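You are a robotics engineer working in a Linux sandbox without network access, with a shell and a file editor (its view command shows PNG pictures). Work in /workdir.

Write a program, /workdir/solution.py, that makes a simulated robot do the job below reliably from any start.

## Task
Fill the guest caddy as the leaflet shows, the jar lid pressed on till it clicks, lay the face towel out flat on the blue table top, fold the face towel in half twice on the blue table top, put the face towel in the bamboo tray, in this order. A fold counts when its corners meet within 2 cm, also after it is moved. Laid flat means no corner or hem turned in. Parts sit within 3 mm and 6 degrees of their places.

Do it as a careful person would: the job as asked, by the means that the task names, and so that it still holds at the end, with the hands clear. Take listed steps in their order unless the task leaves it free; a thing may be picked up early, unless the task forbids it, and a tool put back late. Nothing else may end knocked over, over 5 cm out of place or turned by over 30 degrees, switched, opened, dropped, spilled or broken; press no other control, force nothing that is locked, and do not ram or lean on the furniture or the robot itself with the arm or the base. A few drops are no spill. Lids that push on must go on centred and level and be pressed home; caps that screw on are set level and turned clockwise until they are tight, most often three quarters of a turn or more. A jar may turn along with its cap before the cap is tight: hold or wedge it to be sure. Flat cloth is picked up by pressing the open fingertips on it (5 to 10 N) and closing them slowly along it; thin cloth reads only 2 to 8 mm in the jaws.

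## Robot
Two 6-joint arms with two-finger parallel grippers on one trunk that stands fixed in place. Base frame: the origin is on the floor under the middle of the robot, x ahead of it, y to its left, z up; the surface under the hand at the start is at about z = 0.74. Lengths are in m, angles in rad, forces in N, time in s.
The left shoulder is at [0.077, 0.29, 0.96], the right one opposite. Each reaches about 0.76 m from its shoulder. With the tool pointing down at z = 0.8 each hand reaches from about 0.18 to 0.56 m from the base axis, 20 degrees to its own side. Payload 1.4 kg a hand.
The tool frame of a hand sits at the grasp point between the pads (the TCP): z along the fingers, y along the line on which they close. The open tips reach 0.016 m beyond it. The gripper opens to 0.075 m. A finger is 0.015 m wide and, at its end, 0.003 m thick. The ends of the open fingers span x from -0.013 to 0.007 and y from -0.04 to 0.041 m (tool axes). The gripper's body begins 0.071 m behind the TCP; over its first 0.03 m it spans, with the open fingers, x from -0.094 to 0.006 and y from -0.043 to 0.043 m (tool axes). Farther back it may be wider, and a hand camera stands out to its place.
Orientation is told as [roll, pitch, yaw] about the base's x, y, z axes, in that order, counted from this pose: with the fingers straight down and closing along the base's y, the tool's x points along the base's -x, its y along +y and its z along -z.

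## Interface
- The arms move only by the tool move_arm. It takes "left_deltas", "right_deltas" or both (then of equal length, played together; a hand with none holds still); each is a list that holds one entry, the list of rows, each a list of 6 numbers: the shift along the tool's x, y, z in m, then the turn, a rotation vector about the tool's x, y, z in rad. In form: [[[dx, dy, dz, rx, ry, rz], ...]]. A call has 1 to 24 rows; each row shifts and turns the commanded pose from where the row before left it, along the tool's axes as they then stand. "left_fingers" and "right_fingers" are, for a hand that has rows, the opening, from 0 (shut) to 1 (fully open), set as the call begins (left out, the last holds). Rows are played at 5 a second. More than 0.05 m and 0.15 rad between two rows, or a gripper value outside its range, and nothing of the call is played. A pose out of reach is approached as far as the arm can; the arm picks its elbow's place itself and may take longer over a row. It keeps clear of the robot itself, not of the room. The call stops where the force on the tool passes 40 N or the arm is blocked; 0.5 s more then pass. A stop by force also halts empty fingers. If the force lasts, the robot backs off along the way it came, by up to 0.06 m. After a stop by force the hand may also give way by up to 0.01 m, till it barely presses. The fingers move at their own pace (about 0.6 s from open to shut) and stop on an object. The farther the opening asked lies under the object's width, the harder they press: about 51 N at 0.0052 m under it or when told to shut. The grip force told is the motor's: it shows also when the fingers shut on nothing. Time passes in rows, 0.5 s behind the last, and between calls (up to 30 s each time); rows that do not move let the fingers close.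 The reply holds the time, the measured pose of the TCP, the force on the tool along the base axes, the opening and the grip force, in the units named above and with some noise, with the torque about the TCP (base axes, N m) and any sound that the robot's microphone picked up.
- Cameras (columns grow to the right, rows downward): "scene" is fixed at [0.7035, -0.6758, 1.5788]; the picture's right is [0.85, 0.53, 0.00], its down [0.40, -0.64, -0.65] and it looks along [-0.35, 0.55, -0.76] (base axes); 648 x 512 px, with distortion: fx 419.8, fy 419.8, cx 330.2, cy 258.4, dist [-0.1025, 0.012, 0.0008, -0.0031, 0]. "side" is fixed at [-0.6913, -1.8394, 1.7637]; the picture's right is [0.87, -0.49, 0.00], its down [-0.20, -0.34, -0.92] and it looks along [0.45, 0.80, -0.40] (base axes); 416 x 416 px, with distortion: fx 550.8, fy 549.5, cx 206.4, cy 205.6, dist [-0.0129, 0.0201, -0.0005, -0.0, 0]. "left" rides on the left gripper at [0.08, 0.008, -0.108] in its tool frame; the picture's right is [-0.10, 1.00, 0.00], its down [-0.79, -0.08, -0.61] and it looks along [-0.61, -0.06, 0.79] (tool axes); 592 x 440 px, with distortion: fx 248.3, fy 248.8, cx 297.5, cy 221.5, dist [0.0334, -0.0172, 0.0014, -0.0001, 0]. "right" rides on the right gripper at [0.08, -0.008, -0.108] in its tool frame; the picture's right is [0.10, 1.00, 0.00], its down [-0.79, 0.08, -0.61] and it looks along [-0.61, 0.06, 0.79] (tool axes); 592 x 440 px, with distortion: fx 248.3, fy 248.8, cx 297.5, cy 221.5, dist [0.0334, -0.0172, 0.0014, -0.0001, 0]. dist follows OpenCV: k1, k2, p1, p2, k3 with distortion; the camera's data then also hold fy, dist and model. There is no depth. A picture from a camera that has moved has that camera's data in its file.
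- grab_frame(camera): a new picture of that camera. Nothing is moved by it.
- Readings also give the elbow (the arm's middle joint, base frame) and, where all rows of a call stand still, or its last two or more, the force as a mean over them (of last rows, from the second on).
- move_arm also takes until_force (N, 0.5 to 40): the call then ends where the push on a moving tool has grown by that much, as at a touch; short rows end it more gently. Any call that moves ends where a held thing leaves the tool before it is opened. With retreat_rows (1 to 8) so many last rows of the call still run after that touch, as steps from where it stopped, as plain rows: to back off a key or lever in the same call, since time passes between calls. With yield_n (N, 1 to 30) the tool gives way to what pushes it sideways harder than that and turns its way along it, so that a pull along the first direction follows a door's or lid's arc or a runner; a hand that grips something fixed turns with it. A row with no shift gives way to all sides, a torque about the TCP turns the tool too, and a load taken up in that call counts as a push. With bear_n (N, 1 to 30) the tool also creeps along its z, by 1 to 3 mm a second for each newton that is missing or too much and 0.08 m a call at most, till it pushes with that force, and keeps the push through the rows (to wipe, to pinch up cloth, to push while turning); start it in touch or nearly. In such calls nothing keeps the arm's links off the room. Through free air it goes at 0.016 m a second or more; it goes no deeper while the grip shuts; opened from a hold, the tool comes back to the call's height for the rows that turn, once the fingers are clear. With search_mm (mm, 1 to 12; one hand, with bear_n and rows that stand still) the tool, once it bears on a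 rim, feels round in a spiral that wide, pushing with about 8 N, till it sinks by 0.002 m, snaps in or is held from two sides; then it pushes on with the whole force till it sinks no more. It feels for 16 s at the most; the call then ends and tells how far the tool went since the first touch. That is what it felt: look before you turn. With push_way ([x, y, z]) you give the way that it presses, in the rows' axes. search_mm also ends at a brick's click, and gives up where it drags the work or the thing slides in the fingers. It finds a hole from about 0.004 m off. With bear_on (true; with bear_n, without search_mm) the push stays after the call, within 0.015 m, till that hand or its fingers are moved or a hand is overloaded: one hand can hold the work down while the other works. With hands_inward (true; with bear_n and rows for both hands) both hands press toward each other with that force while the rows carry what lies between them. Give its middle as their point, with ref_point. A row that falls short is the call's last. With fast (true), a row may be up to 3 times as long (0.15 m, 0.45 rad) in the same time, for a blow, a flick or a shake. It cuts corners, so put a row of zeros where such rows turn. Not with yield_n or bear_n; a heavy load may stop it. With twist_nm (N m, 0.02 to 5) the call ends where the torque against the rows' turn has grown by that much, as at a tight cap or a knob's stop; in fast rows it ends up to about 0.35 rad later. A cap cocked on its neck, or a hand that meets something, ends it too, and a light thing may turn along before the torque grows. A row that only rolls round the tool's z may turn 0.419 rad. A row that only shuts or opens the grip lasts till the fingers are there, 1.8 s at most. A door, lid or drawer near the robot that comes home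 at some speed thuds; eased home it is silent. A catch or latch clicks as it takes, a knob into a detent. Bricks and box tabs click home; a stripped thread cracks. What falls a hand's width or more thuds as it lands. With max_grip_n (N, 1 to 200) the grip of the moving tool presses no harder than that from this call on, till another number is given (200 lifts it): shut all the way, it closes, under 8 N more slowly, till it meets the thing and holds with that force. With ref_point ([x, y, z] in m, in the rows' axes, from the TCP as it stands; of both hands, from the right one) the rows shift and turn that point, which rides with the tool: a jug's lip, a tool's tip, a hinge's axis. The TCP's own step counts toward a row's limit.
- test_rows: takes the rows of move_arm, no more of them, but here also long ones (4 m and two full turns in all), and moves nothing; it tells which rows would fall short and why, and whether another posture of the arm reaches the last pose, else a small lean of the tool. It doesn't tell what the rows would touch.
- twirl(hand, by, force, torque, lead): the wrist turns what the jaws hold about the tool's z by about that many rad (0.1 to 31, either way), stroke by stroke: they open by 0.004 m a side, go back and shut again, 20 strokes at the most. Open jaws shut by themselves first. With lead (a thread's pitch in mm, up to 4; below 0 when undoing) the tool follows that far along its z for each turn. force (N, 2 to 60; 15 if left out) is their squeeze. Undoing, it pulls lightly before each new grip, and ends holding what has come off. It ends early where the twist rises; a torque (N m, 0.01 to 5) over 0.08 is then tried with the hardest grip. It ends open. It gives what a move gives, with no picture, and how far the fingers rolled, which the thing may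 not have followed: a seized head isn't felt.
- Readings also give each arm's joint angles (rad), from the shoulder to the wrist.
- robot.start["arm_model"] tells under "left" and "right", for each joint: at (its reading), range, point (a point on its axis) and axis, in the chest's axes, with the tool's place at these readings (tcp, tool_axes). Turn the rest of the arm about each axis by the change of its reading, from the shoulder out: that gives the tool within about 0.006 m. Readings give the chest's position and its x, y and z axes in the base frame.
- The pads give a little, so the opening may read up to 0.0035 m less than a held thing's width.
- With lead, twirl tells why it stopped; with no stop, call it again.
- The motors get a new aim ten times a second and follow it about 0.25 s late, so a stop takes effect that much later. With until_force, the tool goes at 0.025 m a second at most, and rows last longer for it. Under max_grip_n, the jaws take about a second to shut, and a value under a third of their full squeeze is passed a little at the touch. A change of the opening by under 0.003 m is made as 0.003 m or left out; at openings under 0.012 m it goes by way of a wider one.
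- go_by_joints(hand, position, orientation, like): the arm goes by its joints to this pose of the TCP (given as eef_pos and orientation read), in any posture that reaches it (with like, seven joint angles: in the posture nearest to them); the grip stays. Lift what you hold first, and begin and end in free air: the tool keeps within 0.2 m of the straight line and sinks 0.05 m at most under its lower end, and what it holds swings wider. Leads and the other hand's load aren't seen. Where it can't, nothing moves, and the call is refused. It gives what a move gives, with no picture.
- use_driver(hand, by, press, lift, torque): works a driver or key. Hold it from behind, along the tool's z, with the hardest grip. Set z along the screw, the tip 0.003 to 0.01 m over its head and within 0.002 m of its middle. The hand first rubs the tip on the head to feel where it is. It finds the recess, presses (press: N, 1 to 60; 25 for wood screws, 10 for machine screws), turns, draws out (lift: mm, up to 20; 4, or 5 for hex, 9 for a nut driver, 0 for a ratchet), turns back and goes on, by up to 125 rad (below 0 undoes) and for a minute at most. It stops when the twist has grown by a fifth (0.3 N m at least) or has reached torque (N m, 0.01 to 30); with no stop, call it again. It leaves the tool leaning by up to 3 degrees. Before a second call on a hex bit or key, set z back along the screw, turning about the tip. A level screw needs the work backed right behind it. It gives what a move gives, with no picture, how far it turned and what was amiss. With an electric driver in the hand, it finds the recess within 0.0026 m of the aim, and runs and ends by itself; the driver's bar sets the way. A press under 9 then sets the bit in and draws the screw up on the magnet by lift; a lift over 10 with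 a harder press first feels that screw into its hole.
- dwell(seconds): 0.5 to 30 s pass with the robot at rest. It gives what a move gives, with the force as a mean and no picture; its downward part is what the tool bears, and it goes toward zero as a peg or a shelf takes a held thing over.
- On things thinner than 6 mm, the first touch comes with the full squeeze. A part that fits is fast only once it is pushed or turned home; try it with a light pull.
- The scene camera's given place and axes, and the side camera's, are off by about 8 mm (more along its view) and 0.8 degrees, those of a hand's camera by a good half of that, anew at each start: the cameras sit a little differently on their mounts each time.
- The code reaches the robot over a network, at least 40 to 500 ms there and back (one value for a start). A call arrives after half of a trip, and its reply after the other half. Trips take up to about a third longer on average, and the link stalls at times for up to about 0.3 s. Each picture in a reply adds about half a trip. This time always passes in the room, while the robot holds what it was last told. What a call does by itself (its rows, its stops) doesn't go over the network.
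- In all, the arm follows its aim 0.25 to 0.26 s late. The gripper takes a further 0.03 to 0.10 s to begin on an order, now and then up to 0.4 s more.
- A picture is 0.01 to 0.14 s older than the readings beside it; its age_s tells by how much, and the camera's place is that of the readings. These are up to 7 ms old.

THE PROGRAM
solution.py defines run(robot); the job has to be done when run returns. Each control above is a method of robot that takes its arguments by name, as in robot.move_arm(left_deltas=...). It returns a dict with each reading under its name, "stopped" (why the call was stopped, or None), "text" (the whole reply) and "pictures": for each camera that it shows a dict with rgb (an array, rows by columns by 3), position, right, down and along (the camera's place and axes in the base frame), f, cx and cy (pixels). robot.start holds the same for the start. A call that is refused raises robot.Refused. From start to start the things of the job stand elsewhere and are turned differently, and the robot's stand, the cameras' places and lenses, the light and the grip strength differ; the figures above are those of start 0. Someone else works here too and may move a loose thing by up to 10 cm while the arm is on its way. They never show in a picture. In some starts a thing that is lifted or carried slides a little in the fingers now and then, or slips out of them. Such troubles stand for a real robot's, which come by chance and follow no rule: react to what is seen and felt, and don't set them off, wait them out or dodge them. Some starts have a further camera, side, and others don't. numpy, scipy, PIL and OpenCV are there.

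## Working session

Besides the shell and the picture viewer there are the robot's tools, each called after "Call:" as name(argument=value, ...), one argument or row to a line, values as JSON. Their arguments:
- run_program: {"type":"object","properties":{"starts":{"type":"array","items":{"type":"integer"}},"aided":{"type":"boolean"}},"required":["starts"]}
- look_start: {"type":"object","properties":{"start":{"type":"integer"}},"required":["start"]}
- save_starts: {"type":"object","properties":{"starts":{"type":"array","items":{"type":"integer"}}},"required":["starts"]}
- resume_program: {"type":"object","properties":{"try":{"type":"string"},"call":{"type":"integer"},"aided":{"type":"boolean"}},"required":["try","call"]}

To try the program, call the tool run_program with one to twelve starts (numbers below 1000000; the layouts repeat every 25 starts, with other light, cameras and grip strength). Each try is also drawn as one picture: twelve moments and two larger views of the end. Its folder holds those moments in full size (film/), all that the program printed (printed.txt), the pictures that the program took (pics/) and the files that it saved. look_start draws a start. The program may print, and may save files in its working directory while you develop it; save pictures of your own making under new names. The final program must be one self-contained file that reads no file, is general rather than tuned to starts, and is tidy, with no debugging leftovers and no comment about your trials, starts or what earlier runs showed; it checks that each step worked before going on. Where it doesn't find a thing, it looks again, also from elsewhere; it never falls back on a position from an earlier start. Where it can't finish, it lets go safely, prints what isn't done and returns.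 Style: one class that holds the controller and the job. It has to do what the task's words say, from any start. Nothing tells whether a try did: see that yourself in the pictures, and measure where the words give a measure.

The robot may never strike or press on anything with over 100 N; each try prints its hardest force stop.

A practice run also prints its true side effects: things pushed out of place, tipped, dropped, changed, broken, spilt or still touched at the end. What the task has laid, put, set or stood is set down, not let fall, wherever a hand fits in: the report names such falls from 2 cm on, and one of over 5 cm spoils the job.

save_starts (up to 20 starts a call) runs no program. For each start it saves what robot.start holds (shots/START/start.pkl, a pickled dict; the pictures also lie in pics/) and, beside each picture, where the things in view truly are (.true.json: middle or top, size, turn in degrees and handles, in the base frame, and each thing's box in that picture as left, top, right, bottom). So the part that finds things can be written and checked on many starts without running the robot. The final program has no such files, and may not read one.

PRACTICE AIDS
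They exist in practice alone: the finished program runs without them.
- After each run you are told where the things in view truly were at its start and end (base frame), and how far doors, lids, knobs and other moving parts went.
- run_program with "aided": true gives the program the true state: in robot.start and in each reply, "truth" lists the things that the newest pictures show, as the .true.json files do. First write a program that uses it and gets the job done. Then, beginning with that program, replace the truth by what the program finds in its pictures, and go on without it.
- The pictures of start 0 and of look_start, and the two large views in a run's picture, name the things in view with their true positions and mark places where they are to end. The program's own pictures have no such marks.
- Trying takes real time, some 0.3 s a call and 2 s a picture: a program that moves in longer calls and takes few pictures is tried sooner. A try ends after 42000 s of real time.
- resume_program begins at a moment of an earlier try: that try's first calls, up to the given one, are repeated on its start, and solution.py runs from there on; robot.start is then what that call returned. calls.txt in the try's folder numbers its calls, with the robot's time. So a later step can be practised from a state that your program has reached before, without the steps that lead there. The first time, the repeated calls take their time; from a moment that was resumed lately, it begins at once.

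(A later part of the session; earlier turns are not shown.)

View /workdir/runs/011_start6/film.png

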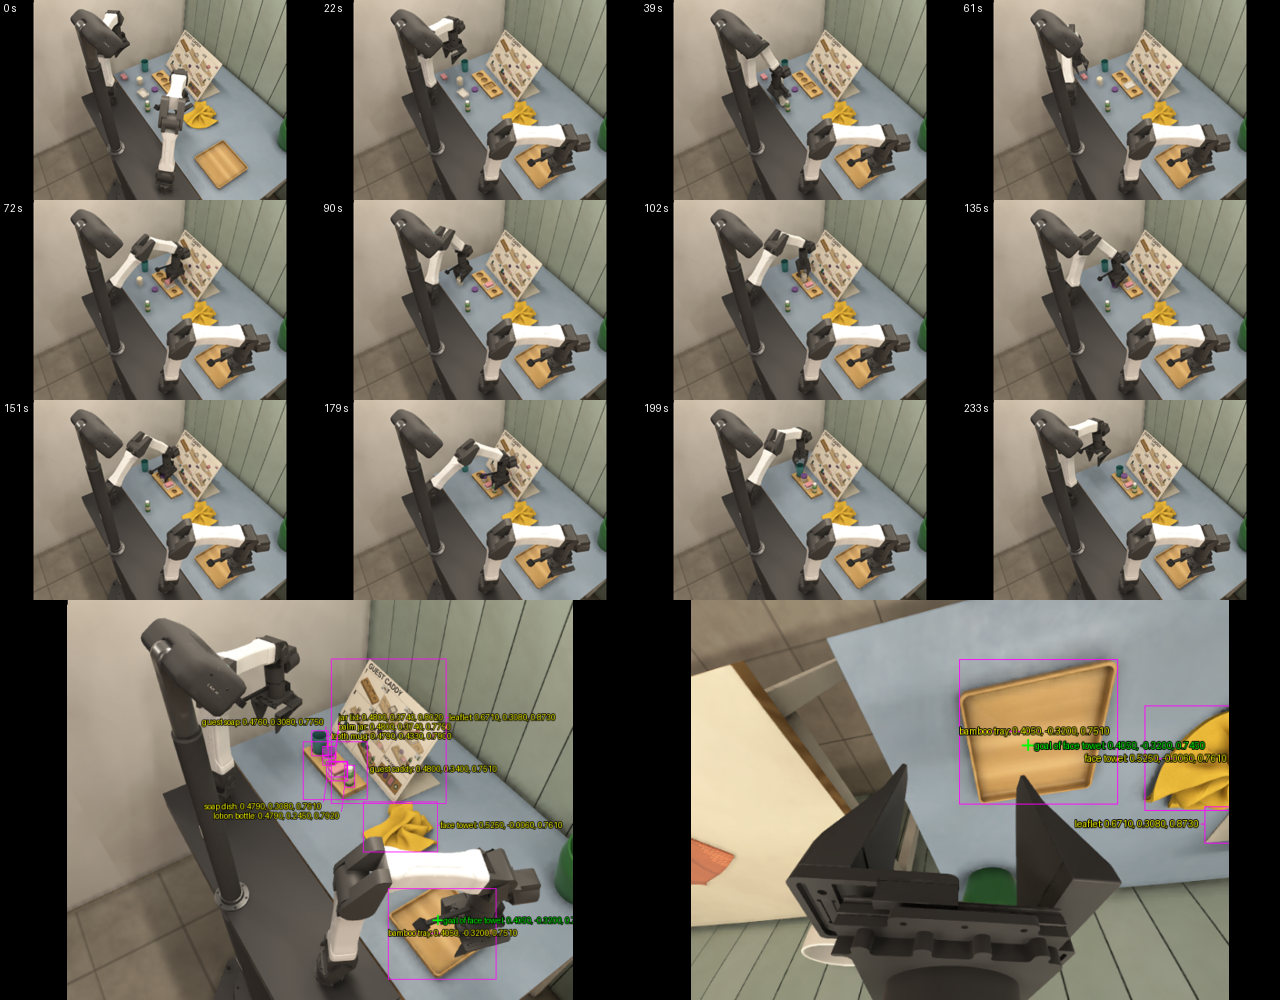

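```bash
cd /workdir && grep -h -E "TEXT|STOP" runs/011_*/log.txt | cut -c1-200; for s in 4 13 21; do grep -A9 "see_held lid" runs/011_start$s/log.txt | grep press | sed 's/true rel seat/T/g; s/, / /g'| cut -c1-150; done; python - <<'E'
import sys; sys.path.insert(0,'dev')
from lib import *
import collections
c=collections.Counter()
for r in ('011_start4','011_start6','011_start13','011_start21'):
    D=run_log(r)
    for i,(n,kw,rr) in enumerate(D['calls']):
        for k in rr:
            if not k.startswith(('left_','right_')): c[k]+=1
        for k in rr:
            if 'sound' in k or 'heard' in k or 'micro' in k or 'search' in k or 'touch' in k: print(r,i+1,k,rr[k])
print(c)
print([t for t in rr['truth'] if t['name'] in('jar lid','balm jar')])
E
```

```text
[70 119] STOP stopped in row 2 (left hand): it sank and bears again, or is held from two sides; the commanded pose is now the measured one
[105 143] go press 4.0 err [-0.0 0.3 1.0] F [5.  0.6 7.9] T [-1.0 -0.5 5.0] yaw -81 tilt 1
[107 145] go press 12.0 err [-0.6 -0.1 -1.2] F [-2.8 -0.7 11.8] T [-2.0 -0.5 5.0] yaw -81 tilt 1
[108 147] go press 22.0 err [-0.5 0.1 -3.5] F [ 2.5  0.9 22. ] T [-1.0 -0.5 4.0] yaw -81 tilt 0
[109 149] go press 32.0 err [-8.6 -0.5 -33.3] F [ 6.   1.  19.2] T [-1.0 -0.5 4.0] yaw -81 tilt 0
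[97 146] go press 4.0 err [1.2 0.6 0.7] F [1.9 0.4 7. ] T [-1.0 -0.5 5.0] yaw 60 tilt 0
[99 149] go press 12.0 err [-0.1 0.9 -2.8] F [-2.9 -0.1 13.3] T [-1.0 -0.5 4.0] yaw 60 tilt 0
[100 151] go press 22.0 err [-2.0 1.3 -2.7] F [ 5.7 -0.2 22.2] T [-1.0 -0.5 4.0] yaw 60 tilt 0
[101 153] go press 32.0 err [-2.7 -0.5 -8.1] F [-1.   0.7 29.4] T [-1.0 -0.5 4.0] yaw 58 tilt 0
[94 112] go press 4.0 err [5.0 0.4 5.0] F [4.2 1.3 4.4] T [3.0 0.5 4.0] yaw 7 tilt 12
[96 114] go press 12.0 err [-5.7 0.1 -7.7] F [-8.2 -2.3  9.9] T [-1.0 0.5 4.0] yaw 6 tilt 0
[97 115] go press 22.0 err [-2.1 0.7 -11.0] F [-4.4 -0.9 18.2] T [-1.0 0.5 4.0] yaw 5 tilt 0
[98 118] go press 32.0 err [-9.1 -1.3 -31.3] F [ 0.3 -0.7 21.2] T [-1.0 0.5 4.0] yaw 3 tilt 0
011_start4 108 heard snap
011_start6 70 the left tool went since the first touch [0.0014, -0.0009, -0.0134]
011_start6 93 heard snap
011_start6 142 the left tool went since the first touch [-0.0017, -0.0029, 0.0005]
011_start13 99 heard snap
011_start13 123 the left tool went since the first touch [-0.0014, -0.0008, -0.0046]
011_start21 96 heard snap
Counter({'stopped': 637, 'text': 637, 'truth': 637, 'pictures': 637, 'time_s': 429, 'chest position': 429, 'chest axes': 429, "left joints allow a turn about the tool's z of": 425, 'taken': 208, "right joints allow a turn about the tool's z of": 20, 'heard': 4, 'the left tool went since the first touch': 3, 'stopped in row 2 (left hand)': 1})
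[{'name': 'balm jar', 'centre': [0.529, 0.374, 0.775], 'size': [0.044, 0.043, 0.054], 'yaw': 161.0, 'tilt': 0, 'foot_top_z': [0.748, 0.802]}, {'name': 'jar lid', 'centre': [0.529, 0.374, 0.802], 'size': [0.046, 0.046, 0.015], 'yaw': 93.0, 'tilt': 0, 'foot_top_z': [0.794, 0.809]}]
```

```bash
cd /workdir && sed -i "s/            for line in r\['text'\].split('\\\\n'):/            for line in r['text'].split('\\\\n'):/; s/if 'sound' in line or 'click' in line or 'thud' in line or 'search' in line or 'felt' in line/if 'heard' in line or 'first touch' in line or 'out of reach' in line/" dev/harness.py && grep -n heard dev/harness.py && tail -8 runs/011_start6/log.txt | sed 's/true rel seat/T/g; s/, / /g'| cut -c1-150; cat > dev/t_fric.py <<'E'
from lib import *
out={}
for r in sys.argv[1:]:
    D=run_log(r); J=GuestCaddyJob(Fake(D['start'])); h='left'
    cmd=J.read_pose(h); q0=J.angles(h); a0=q0; rec=[]
    for i,(n,kw,rr) in enumerate(D['calls']):
        if n!='move_arm': continue
        if rr['stopped'] or 'bear_n' in kw: break
        J.reading=rr; rows=kw.get(h+'_deltas',[[]])[0]; A=[a0]
        for row in rows:
            p,a=cmd; cmd=(p+a@row[:3],a@rot(row[3:])); A.append(inverse(J.arms[h],*cmd,A[-1],-.1)[0])
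        q=J.angles(h); rec.append((i+1,np.array(A),q0,q,J.force(h))); q0,a0=q,A[-1]
    out[r]=rec
pickle.dump(out,open('/tmp/fric.pkl','wb'))
for i,A,q0,q,F in out[sys.argv[1]][8:42]:
    print('%3d n%2d'%(i,len(A)-1),'daim',' '.join('%5.0f'%x for x in (A[-1]-A[0])*1000),'| dq',' '.join('%5.0f'%x for x in (q-q0)*1000),'| e',' '.join('%3.0f'%x for x in (A[-1]-q)*1000))
E
python dev/t_fric.py 011_start4 011_start6 011_start13 011_start21
```

```text
26:                if 'heard' in line or 'first touch' in line or 'out of reach' in line: log('TEXT', line[:300])
[130 197] see_held mug twist [-2.9 -19.9 0.4] [-1.2 0.6 -0.9] share 0.59 n 66 [] est rel seat [-1.3 -1.5 25.8] T [-4.0 -2.5 25.0] yaw -56 tilt 2
[134 201] settle err [-0.7 -0.6 -3.8] T [-2.0 -3.5 17.0] yaw -56 tilt 2
[135 201] see_held mug twist [-1.8 -4.8 -1.2] [-0.2 0.1 -0.1] share 0.52 n 58 [] est rel seat [-0.9 -0.1 17.9] T [-2.0 -3.5 17.0] yaw -56 tilt 2
[139 206] settle err [-1.1 -0.2 -1.7] T [-3.0 -3.5 18.0] yaw -56 tilt 2
[140 208] go press 4.0 err [0.1 1.7 11.1] F [ 2.5  1.3 10.5] T [-2.0 -1.5 10.0] yaw -55 tilt 5
[142 225] play SEARCH T [-3.0 -3.5 11.0] yaw -54 tilt 3
[145 228] grip [(0.0629 0.5)]
[147 230] insert DONE mug T [-3.0 1.5 -1.0] yaw -52 tilt 4 caddy [0.3 -5.4 0.0] -0.4deg
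 19 n 3 daim     9  -120   -60   154     1     5 | dq     5   -92   -48   135     1     0 | e   3 -20  -7  13   7  -2
 20 n 4 daim  -101   467  -749   310    -6    16 | dq   -96   431  -734   308    -2    10 | e  -2  17 -22  14   3   5
 22 n 1 daim     3     3    42   -45     4     6 | dq     3     5    24   -32     4     5 | e  -2  14  -4   2   3   6
 23 n 1 daim    -2     2   -11     9    -3    -0 | dq    -2     8    -3     7    -3    -1 | e  -2   8 -11   4   3   6
 24 n 1 daim    -0    -6    -8     3     0     1 | dq     0    -1    -6    -2     1     2 | e  -3   2 -14   9   3   5
 25 n 1 daim    -1    -5    -2     4    -1    -2 | dq    -2    -1   -10     4    -2     0 | e  -2  -2  -6  10   4   2
 27 n 1 daim    -5   -28    45   -36   -15    -6 | dq    -4    -7    32   -24    -4    -2 | e  -3 -23   7  -2  -7  -2
 28 n 1 daim     2   -11    -1     6    -1     1 | dq     1   -13    10    -4     1    -1 | e  -2 -21  -4   8 -10  -0
 29 n 1 daim     1     2   -11    10    -2     2 | dq     1     0    -3     5    -2     1 | e  -2 -18 -12  13 -10   1
 30 n 1 daim     0     2    -8     5    -0     1 | dq     0     1    -1     2    -0     0 | e  -2 -17 -19  16 -11   1
 31 n 9 daim    -1    85    57   -89     5     2 | dq    -3    37    24   -69    -3     1 | e  -1  31  15  -4  -3   2
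 33 n 1 daim     0   -19    -7    -0     0     0 | dq     1    -0    -2     1     0     1 | e  -1  12  10  -5  -3   2
 34 n 2 daim     0     0     0     0     0     0 | dq    -1    -1     1    -1     0     0 | e  -1  13   8  -4  -3   1
 35 n 3 daim    -0   -85   -74   130    -0     0 | dq     1   -57   -53   112    -0    -1 | e  -2 -15 -13  14  -3   2
 37 n 8 daim  -392  -563   986  -410    17   509 | dq  -384  -570   965  -383    11   514 | e -10  -7   8 -13   3  -3
 39 n 4 daim   -13   145    44  -163    -8    22 | dq   -19   125    45  -164    -2    13 | e  -3  12   7 -12  -2   6
 41 n 3 daim     0     0     0     0     0     0 | dq    -1     1    -1     2    -1    -1 | e  -3  12   8 -14  -1   6
 42 n 3 daim    10  -141   -62   179     9     0 | dq     8  -111   -51   154     3    10 | e  -0 -18  -4  11   5  -4
 43 n 8 daim   408   609 -1005   424     2  -546 | dq   405   582 -1006   432     0  -541 | e   2   9  -2   3   6  -9
 45 n 1 daim     4    -9    43   -48     1    -9 | dq     4     2    21   -31     1    -7 | e   3  -2  20 -13   6 -11
 46 n 1 daim    -2    -3    12    -5     0    -5 | dq     0     0    23    -9     1    -3 | e  -0  -6   9  -9   5 -13
 47 n 1 daim    -3    -4   -10     4    -1    -2 | dq    -3    -1     3    -1    -1   -10 | e   0  -8  -4  -4   5  -6
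 48 n 1 daim     0    -3   -13     5    -0     8 | dq     2     1    -8     3    -0     2 | e  -2 -12  -9  -2   5  -1
 50 n 1 daim    -8    -3   -12    15    -1    18 | dq    -5    -0   -10     3     2    12 | e  -5 -14 -11  10   3   5
 51 n 1 daim    -0    -2    -3     2    -2    -1 | dq    -3    -2    -6     2    -4     1 | e  -2 -14  -8  10   5   4
 52 n 1 daim     3     0     3     0     2    -1 | dq     1     1    -2    -1     2     1 | e   0 -15  -3  11   5   2
 53 n 1 daim     2    -1     5     1    -0    -2 | dq     2    -0     1     0    -0    -2 | e   0 -16   1  11   4   1
 54 n 9 daim     1    76    51   -82    -0    -2 | dq    -1    31    29   -52    -2     1 | e   2  29  23 -19   6  -2
 56 n 1 daim    -0   -17   -15    11    -0     0 | dq     1    -2     1    -0     2    -1 | e   1  14   7  -8   4  -1
 57 n 2 daim     0     0     0     0     0     0 | dq     0    -0    -1     1    -0     0 | e   1  14   8  -9   4  -1
 58 n 3 daim    -0   -80   -87   142    -0    -0 | dq    -2   -45   -77   127    -0     0 | e   3 -21  -2   6   4  -1
 60 n10 daim  -718  -505   826  -443   -43  -172 | dq  -713  -539   807  -419   -27  -168 | e  -2  13  17 -19 -11  -5
 62 n 5 daim    -5   126    84  -213     3    -6 | dq    -6   131    89  -218    -1    -9 | e  -1   9  12 -14  -7  -2
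 64 n 3 daim     0     0     0     0     0     0 | dq    -0     1    -1     2    -2    -0 | e  -1   8  13 -16  -5  -2
```

```bash
cd /workdir && cat >> dev/lib.py <<'E'
class Replayer:
    "feeds a run's logged replies to the present code, whatever it asks; stops at the first call of another kind"
    Refused=RuntimeError
    def __init__(s,r): s.D=run_log(r); s.start=s.D['start']; s.i=0
def states(r):
    return pickle.load(open(f'/workdir/runs/{r}/states.pkl','rb'))
def restore(r,call,D=None):
    "the job as it was just before this grab_frame call, and a robot that returns that picture"
    D=D or run_log(r); rb=Fake(D['start']); J=GuestCaddyJob(rb); vars(J).update(pickle.loads(states(r)[call])); rb.r=D['calls'][call-1][2]
    return J,D['calls'][call-1][1]['camera'],rb.r
def overlay(J,v,s=2,crop=(0,300)):
    o=big(v,s)
    for n,t in J.things.items():
        if n in J.held: g=J.held[n]; t=Record(p=v.tcp+v.tool@g.p,axes=v.tool@g.axes)
        if overlap(v,n,v.dark.astype(np.float32),v.dark*0,t.p,t.axes)[1]<.05: continue
        pts=bright_edges(v,n,t.p,t.axes)[0] if len(SHAPES[n].edges) else outline(v,n,t.p,t.axes)[0]
        dots(o,project(v,pts),s,(0,0,255) if n in J.held else (255,0,0),1)
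    return o[crop[0]*s:crop[1]*s]
E
cat >> dev/spy.py <<'E'
STATES = {}
_look = GuestCaddyJob.look
def look(self, hand):
    STATES[_T[1] + 1] = pickle.dumps({k: v for k, v in vars(self).items() if k not in ('robot', 'arms') and k != 'reading'} | {'reading': {k: v for k, v in self.reading.items() if k not in ('pictures', 'text')}})
    pickle.dump(STATES, open('states.pkl', 'wb'))
    return _look(self, hand)
GuestCaddyJob.look = look
E
python dev/pics.py 011_start6 2 1.1 0,0,592,330 25 46 61 89 110 135
```

```text
(no output)
```

View /workdir/view/a.png

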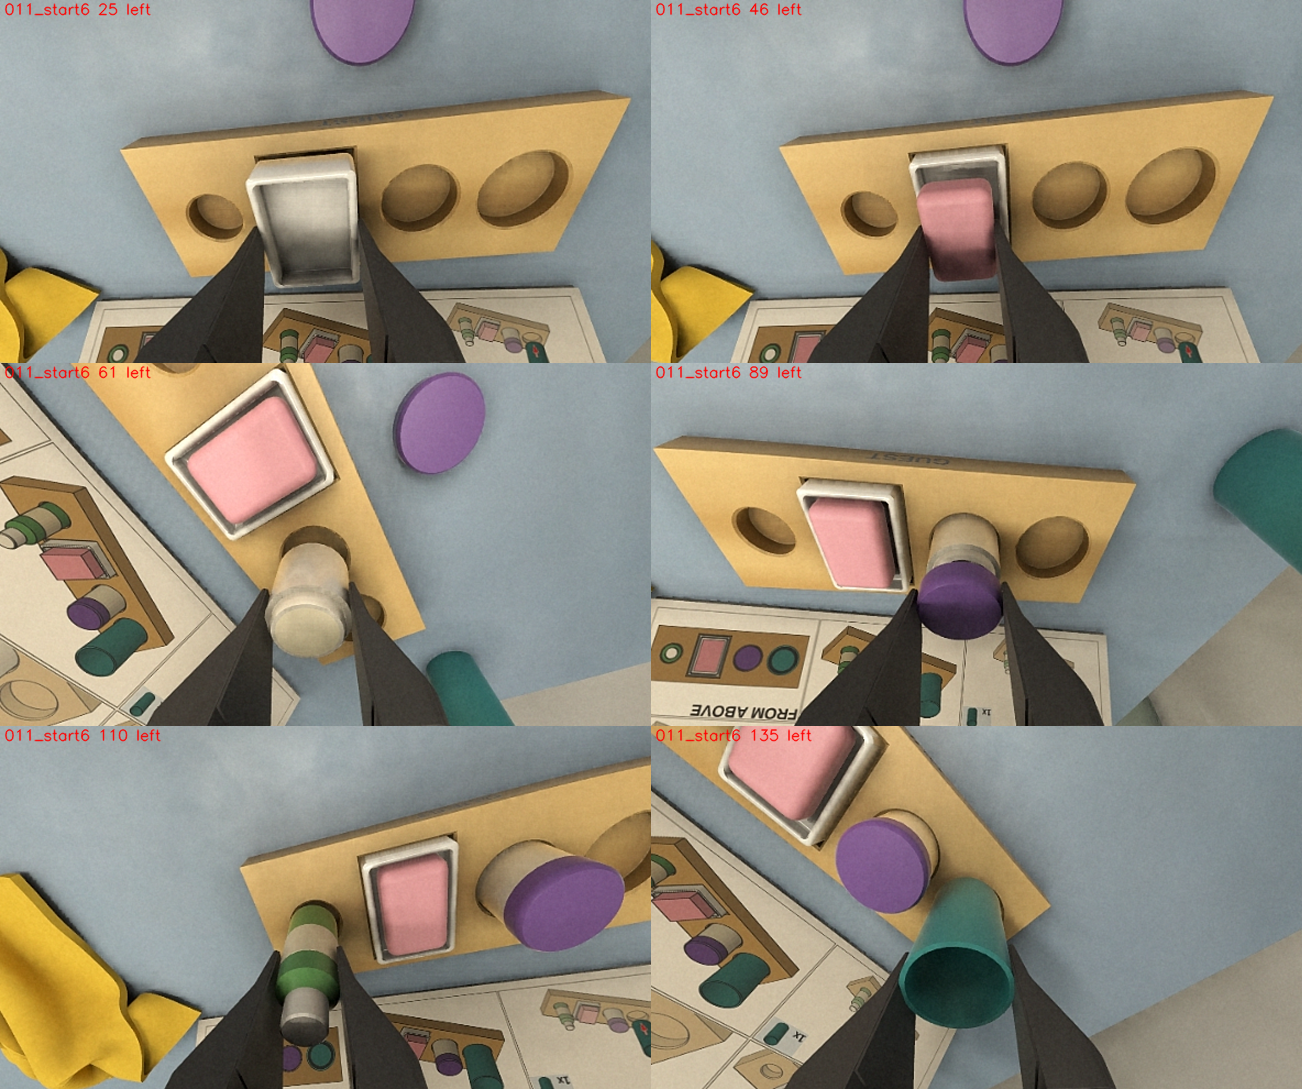

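```bash
cd /workdir && grep -E "fit_part dish|see_held dish|see_part mug|plan_hold mug|fit_part mug" runs/011_start13/log.txt | cut -c1-120; python - <<'E'
import sys; sys.path.insert(0,'dev')
from lib import *
D=run_log('011_start13'); G=[i+1 for i,c in enumerate(D['calls']) if c[0]=='grab_frame']; print(G)
import os
os.system('python dev/pics.py 011_start13 2 1.0 0,0,592,300 %d %d %d %d %d %d'%(G[8],G[9],G[10],G[14],G[-2],G[-1]))
E
```

```text
[12 17] see_part mug 0.73
[15 28] fit_part dish [-3.7, 2.4, 0.0] 0.8deg share 0.71 n 104 ['caddy']
[19 32] fit_part dish [-2.9, 2.2, 0.0] 0.7deg share 0.44 n 63 []
[23 43] see_held dish twist [3.8, -3.6, 8.7] [0.3, 0.8, -0.5] share 0.64 n 67 ['caddy'] est rel seat [-3.7, 1.9, 25.1] t
[25 45] see_held dish twist [-1.3, -5.6, -4.6] [-0.2, 0.2, 0.1] share 0.60 n 61 ['caddy'] est rel seat [1.0, 0.4, 21.5] 
[128 206] plan_hold mug {'pitch': 0.0, 'yaw': 0.13, 'put_yaw': -1.122, 'take': 0.014, 'put': 0.012}
[130 211] see_part mug NOT FOUND
[138 228] see_part mug 0.64
[138 228] plan_hold mug {'pitch': 0.0, 'yaw': 0.128, 'put_yaw': -1.122, 'take': 0.014, 'put': 0.012}
[140 231] see_part mug NOT FOUND
[148 248] see_part mug 0.63
[148 248] plan_hold mug {'pitch': 0.0, 'yaw': 0.124, 'put_yaw': -1.122, 'take': 0.014, 'put': 0.012}
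[150 251] see_part mug NOT FOUND
[158 267] see_part mug 0.64
[158 267] plan_hold mug {'pitch': 0.0, 'yaw': 0.128, 'put_yaw': -1.122, 'take': 0.014, 'put': 0.012}
[160 271] see_part mug NOT FOUND
[168 287] see_part mug 0.64
[168 287] plan_hold mug {'pitch': 0.0, 'yaw': 0.126, 'put_yaw': -1.122, 'take': 0.014, 'put': 0.012}
[170 291] see_part mug NOT FOUND
[2, 3, 5, 6, 8, 9, 11, 12, 15, 19, 23, 25, 31, 35, 37, 40, 44, 49, 53, 57, 59, 61, 65, 70, 75, 79, 81, 84, 88, 93, 98, 105, 107, 109, 113, 116, 122, 124, 128, 130, 132, 134, 136, 138, 140, 142, 144, 146, 148, 150, 152, 154, 156, 158, 160, 162, 164, 166, 168, 170]
```

View /workdir/view/a.png

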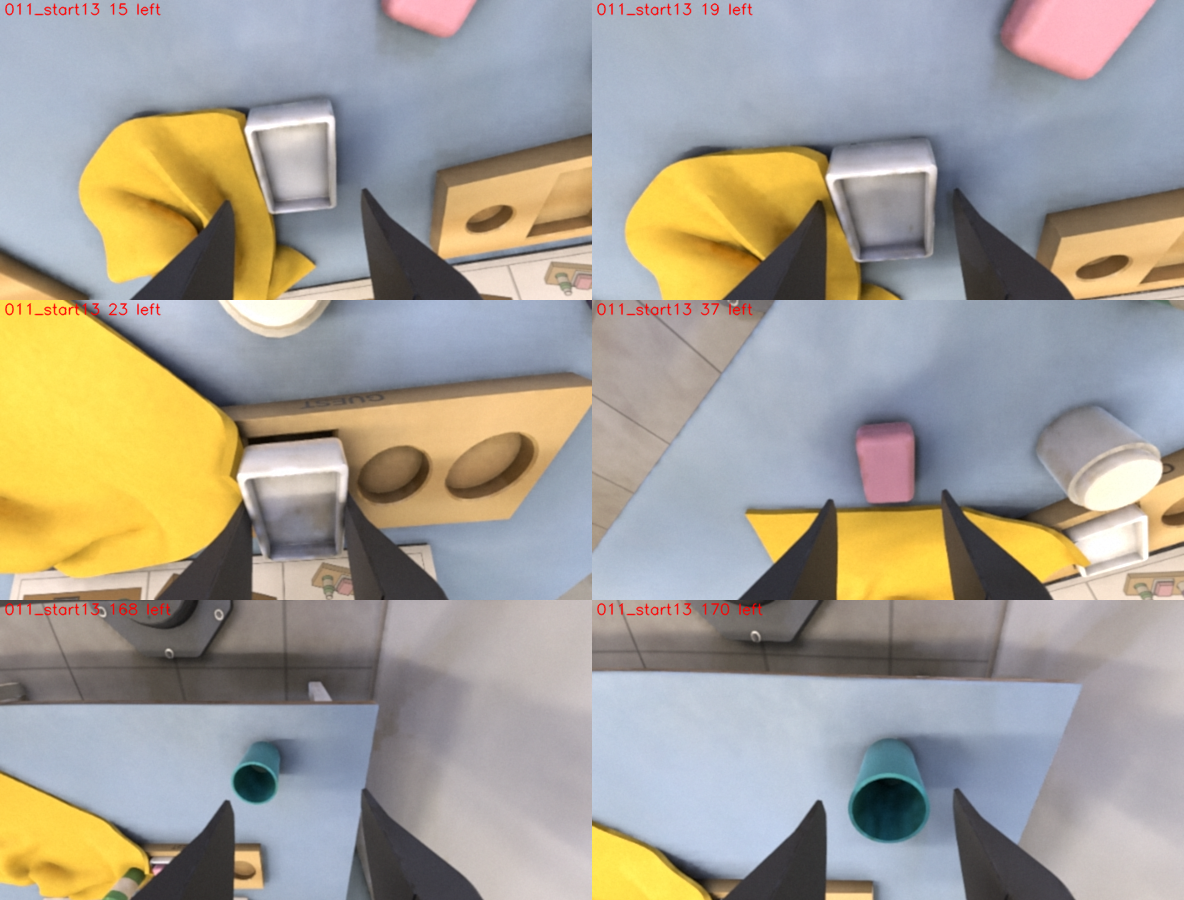

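```bash
cd /workdir && ls . src dev && wc -l src/*.py && cat src/00_head.py src/10_geom.py src/20_shapes.py
```

```text
.:
__pycache__
dev
pics
runs
shots
solution.py
src
start0
view

dev:
base.py
build.sh
cam.py
colstat.py
e1.py
e2.py
e3.py
errm.py
fits.pkl
harness.py
ld.py
lib.py
montage.py
pics.py
sim.py
spy.py
t_a.py
t_cl.py
t_err.py
t_filt.py
t_fing.py
t_fric.py
t_kp.py
t_plan.py
t_plan2.py
t_room.py
t_self.py
t_self2.py
t_self3.py
t_tr.py
t_tr2.py
t_tw.py
v0.py
x1.py
x2.py
x3.py
x4.py
x5.py
xc.py
xt.py

src:
00_head.py
10_geom.py
20_shapes.py
30_vision.py
35_cloth.py
37_body.py
50_core.py
55_move.py
57_plan.py
60_find.py
65_parts.py
   25 src/00_head.py
  125 src/10_geom.py
   78 src/20_shapes.py
  280 src/30_vision.py
  130 src/35_cloth.py
  107 src/37_body.py
  195 src/50_core.py
  109 src/55_move.py
  102 src/57_plan.py
   76 src/60_find.py
  132 src/65_parts.py
 1359 total
"""Fills the guest caddy, then lays the face towel flat, folds it twice and puts it in the tray.

All poses are in the base frame.  The arms' readings and the cameras' mounts are a few degrees
off, so one Kalman filter learns their errors from the outlines of the caddy and the tray; each
grasp and each insertion is then aimed from a picture taken just before it.
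"""
from itertools import permutations, product
from types import SimpleNamespace as Record

import cv2
import numpy as np
from scipy.ndimage import gaussian_filter1d, maximum_filter1d
from scipy.spatial.distance import cdist
from scipy.spatial.transform import Rotation

TABLE = 0.74
SAFE = 0.885    # an empty hand with its TCP above this passes over all things
UP = np.array([0.0, 0.0, 1.0])
OPENING = 0.075
HANDS = ("left", "right")
SIDE = {"left": 1.0, "right": -1.0}


class Trouble(Exception):
    """A step that cannot be done as things stand."""


# ---------------------------------------------------------------------------- geometry

DOWN = np.diag([-1.0, 1.0, -1.0])


def rot(vector):
    return cv2.Rodrigues(np.array(vector, float))[0]


def rotvec(matrix):
    return Rotation.from_matrix(matrix).as_rotvec()


def yawed(angle):
    return rot([0.0, 0.0, angle])


def tool_axes(yaw=0.0, pitch=0.0, roll=0.0):
    """Axes of a hand that faces the way of yaw and whose fingers lean ahead by pitch."""
    return yawed(yaw) @ rot([0.0, -pitch, 0.0]) @ rot([roll, 0.0, 0.0]) @ DOWN


def heading(vector):
    return float(np.arctan2(vector[1], vector[0]))


def wrap(angle, period=2 * np.pi):
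    return (angle + period / 2) % period - period / 2


def norm(vector):
    return np.linalg.norm(vector, axis=-1)


def unit(vector):
    return vector / np.maximum(norm(vector), 1e-12)[..., None]


def skew(v):
    return np.array([[0.0, -v[2], v[1]], [v[2], 0.0, -v[0]], [-v[1], v[0], 0.0]])


def at(xy, z):
    return np.array([xy[0], xy[1], z], float)


def turned_left(xy):
    return np.stack([-xy[..., 1], xy[..., 0]], -1)


def ring(half_x, half_y, corner, z, count=32):
    """Points round a rectangle with rounded corners; a circle where all three sizes agree."""
    angles = (np.arange(count) + 0.5) * 2 * np.pi / count
    way = np.column_stack([np.cos(angles), np.sin(angles)])
    xy = np.sign(way) * [half_x - corner, half_y - corner] + corner * way
    return np.column_stack([xy, np.full(count, z)])


def circle(radius, z):
    return ring(radius, radius, radius, z)


def resampled(points, step, closed=True):
    """Evenly spread points along a polyline, and its direction at each."""
    ends = np.roll(points, -1, 0) if closed else points[1:]
    starts = points[:len(ends)]
    lengths = norm(ends - starts)
    run = np.concatenate([[0.0], np.cumsum(lengths)])
    where = np.arange(step / 2, run[-1], step)
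    i = np.searchsorted(run, where, side="right") - 1
    ways = unit(ends - starts)[i]
    return starts[i] + ways * (where - run[i])[:, None], ways


def chain(model, chest):
    """The arm's six joints as lines in the base frame."""
    used = [i for i, axis in enumerate(model["axis"]) if any(axis)]
    return Record(
        used=used, zero=np.array(model["at"])[used], limits=np.array(model["range"])[used],
        points=np.array(model["point"])[used] + chest, axes=unit(np.array(model["axis"])[used]),
        tcp=np.array(model["tcp"]) + chest, tool=rot(rotvec(np.array(model["tool_axes"]).T)))


def forward(arm, q):
    """TCP, tool axes, joint points and joint axes at the angles q."""
    turn, shift = np.eye(3), np.zeros(3)
    points, axes = np.empty((6, 3)), np.empty((6, 3))
    for i in range(6):
        points[i], axes[i] = turn @ arm.points[i] + shift, turn @ arm.axes[i]
        turn = turn @ rot(arm.axes[i] * (q[i] - arm.zero[i]))
        shift = points[i] - turn @ arm.points[i]
    return turn @ arm.tcp + shift, turn @ arm.tool, points, axes


def jacobian(tcp, points, axes):
    """Turn and shift of the TCP (six rows) for each joint (six columns)."""
    return np.vstack([axes.T, np.cross(axes, tcp - points).T])


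def inverse(arm, p, axes, q, margin=0.0):
    """Joint angles for a pose, starting from q, and by how much they miss it."""
    weight = np.array([0.3, 0.3, 0.3, 1.0, 1.0, 1.0])
    low, high = arm.limits[:, 0] + margin, arm.limits[:, 1] - margin
    miss = np.inf
    for _ in range(40):
        tcp, tool, points, lines = forward(arm, q)
        error = weight * np.concatenate([cv2.Rodrigues(axes @ tool.T)[0].ravel(), p - tcp])
        before, miss = miss, norm(error)
        if miss < 5e-5 or abs(before - miss) < 1e-3 * miss:
            break
        slope = weight[:, None] * jacobian(tcp, points, lines)
        step = np.linalg.solve(slope.T @ slope + 1e-4 * np.eye(6), slope.T @ error)
        q = np.clip(q + step * min(1.0, 0.5 / np.abs(step).max()), low, high)
    return q, miss


def reach(arm, p, axes, margin=0.0):
    """Like inverse, from the arm's usual posture turned towards the pose."""
    swing = heading(p - arm.points[0]) - heading(arm.tcp - arm.points[0])
    q = arm.zero.copy()
    q[0] += swing * arm.axes[0, 2]
    q[5] = wrap(q[5] + (heading(axes[:, 1]) - heading(arm.tool[:, 1]) - swing) * arm.axes[5, 2])
    return inverse(arm, p, axes, q, margin)


# ---------------------------------------------------------------------------- the things

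# Colours as log(red / green) and log(blue / green), counted from the table's, with their spread.
COLOURS = {
    "table": (0.0, 0.0, 0.075, 0.075), "white": (0.125, -0.16, 0.09, 0.11),
    "wood": (0.3, -0.53, 0.17, 0.24), "towel": (0.32, -1.15, 0.25, 0.33),
    "pink": (0.45, -0.04, 0.19, 0.16), "purple": (0.38, 0.38, 0.22, 0.22),
    "teal": (-0.65, -0.09, 0.42, 0.17), "green": (-0.28, -0.54, 0.22, 0.27),
}


def shape(colours, bodies, size, lines=(), period=None):
    """A thing as convex bodies (their corners), with edges that are bright on their left side.

    size is half its length along x and y, and its height; period is the least turn that
    leaves it looking the same, or None for a round thing.
    """
    edges = [resampled(line, 0.004) for line in lines] or [(np.empty((0, 3)), np.empty((0, 3)))]
    return Record(colours=colours, bodies=[np.vstack(body) for body in bodies], period=period,
                  size=np.array(size), edges=np.vstack([e[0] for e in edges]),
                  ways=np.vstack([e[1] for e in edges]))


# Where each part belongs: along the caddy's y, and the height of its foot over the table.
SEATS = {"dish": (-0.0315, 0.008), "soap": (-0.0315, 0.022), "jar": (0.0335, 0.008),
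         "lid": (0.0335, 0.050), "bottle": (-0.0945, 0.008), "mug": (0.0935, 0.008)}
RECESSES = {"dish": (0.0367, 0.0267, 0.0005), "jar": (0.0226,) * 3, "bottle": (0.0167,) * 3,
            "mug": (0.0247,) * 3}
SHAPES = {
    "caddy": shape(["wood"], [[ring(0.048, 0.13, 0.0, z, 4) for z in (0.0, 0.022)]],
                   (0.048, 0.13, 0.022), period=2 * np.pi,
                   lines=[ring(0.048, 0.13, 0.0, 0.022, 4)]
                   + [ring(*size, 0.0205)[::-1] + [0, SEATS[part][0], 0]
                      for part, size in RECESSES.items()]),
    "tray": shape(["wood"], [[ring(0.105, 0.105, 0.011, z) for z in (0.0, 0.022)]],
                  (0.105, 0.105, 0.022), period=np.pi / 2,
                  lines=[ring(0.105, 0.105, 0.011, 0.022), ring(0.1, 0.1, 0.007, 0.022)[::-1]]),
    "dish": shape(["white"], [[ring(0.036, 0.026, 0.003, z, 16) for z in (0.001, 0.0255)]],
                  (0.036, 0.026, 0.026), period=np.pi),
    "soap": shape(["pink"], [[ring(0.028 - d, 0.0185 - d, 0.005 - d, z, 16) for d, z in
                              ((0.003, 0.0), (0.0, 0.004), (0.0, 0.018), (0.003, 0.022))]],
                  (0.028, 0.0185, 0.022), period=np.pi),
    "jar": shape(["white"], [[circle(0.0218, 0.001), circle(0.0218, 0.043)],
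                             [circle(0.0195, 0.043), circle(0.0195, 0.054)]],
                 (0.022, 0.022, 0.054)),
    "lid": shape(["purple"], [[circle(0.023, 0.0), circle(0.023, 0.015)]], (0.023, 0.023, 0.015)),
    "bottle": shape(["green", "white"], [[circle(0.0158, 0.0), circle(0.0158, 0.066)],
                                         [circle(0.01, 0.07), circle(0.01, 0.089)]],
                    (0.016, 0.016, 0.089)),
    "mug": shape(["teal"], [[circle(0.024, 0.0), circle(0.027, 0.085)]], (0.027, 0.027, 0.085)),
}


def hold(name, height, width, depth, bed=("caddy",), force=25.0):
    """How a part is held: the height of the fingers' ends over its foot and its width there;
    how deep it goes into its seat, and what the fingers may come near to there."""
    return Record(height=height, width=width, depth=depth, bed=bed, force=force,
                  rise=SHAPES[name].size[2] - height + 0.03)


HOLDS = {"dish": hold("dish", 0.016, 0.052, 0.014),
         "soap": hold("soap", 0.011, 0.037, 0.012, ("caddy", "dish")),
         "jar": hold("jar", 0.028, 0.044, 0.014),
         "lid": hold("lid", 0.004, 0.046, 0.012, ("jar",)),
         "bottle": hold("bottle", 0.042, 0.032, 0.014),
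         "mug": hold("mug", 0.064, 0.053, 0.014)}

# The open finger on the side of +y as its camera sees it: up the back, over the tip, down the pad.
FINGER_LINE = np.array([
    [0.006, 0.0523, -0.0289], [0.006, 0.0478, -0.0189], [0.006, 0.0444, -0.0089],
    [0.006, 0.0428, 0.0011], [0.007, 0.0401, 0.0111], [0.0072, 0.0375, 0.0111],
    [-0.007, 0.0375, 0.0111], [-0.0146, 0.0375, 0.0031], [-0.0275, 0.0376, -0.0149]])


def on_table(x, y):
    return 0.12 < x < 0.85 and -0.8 < y < 0.7
```

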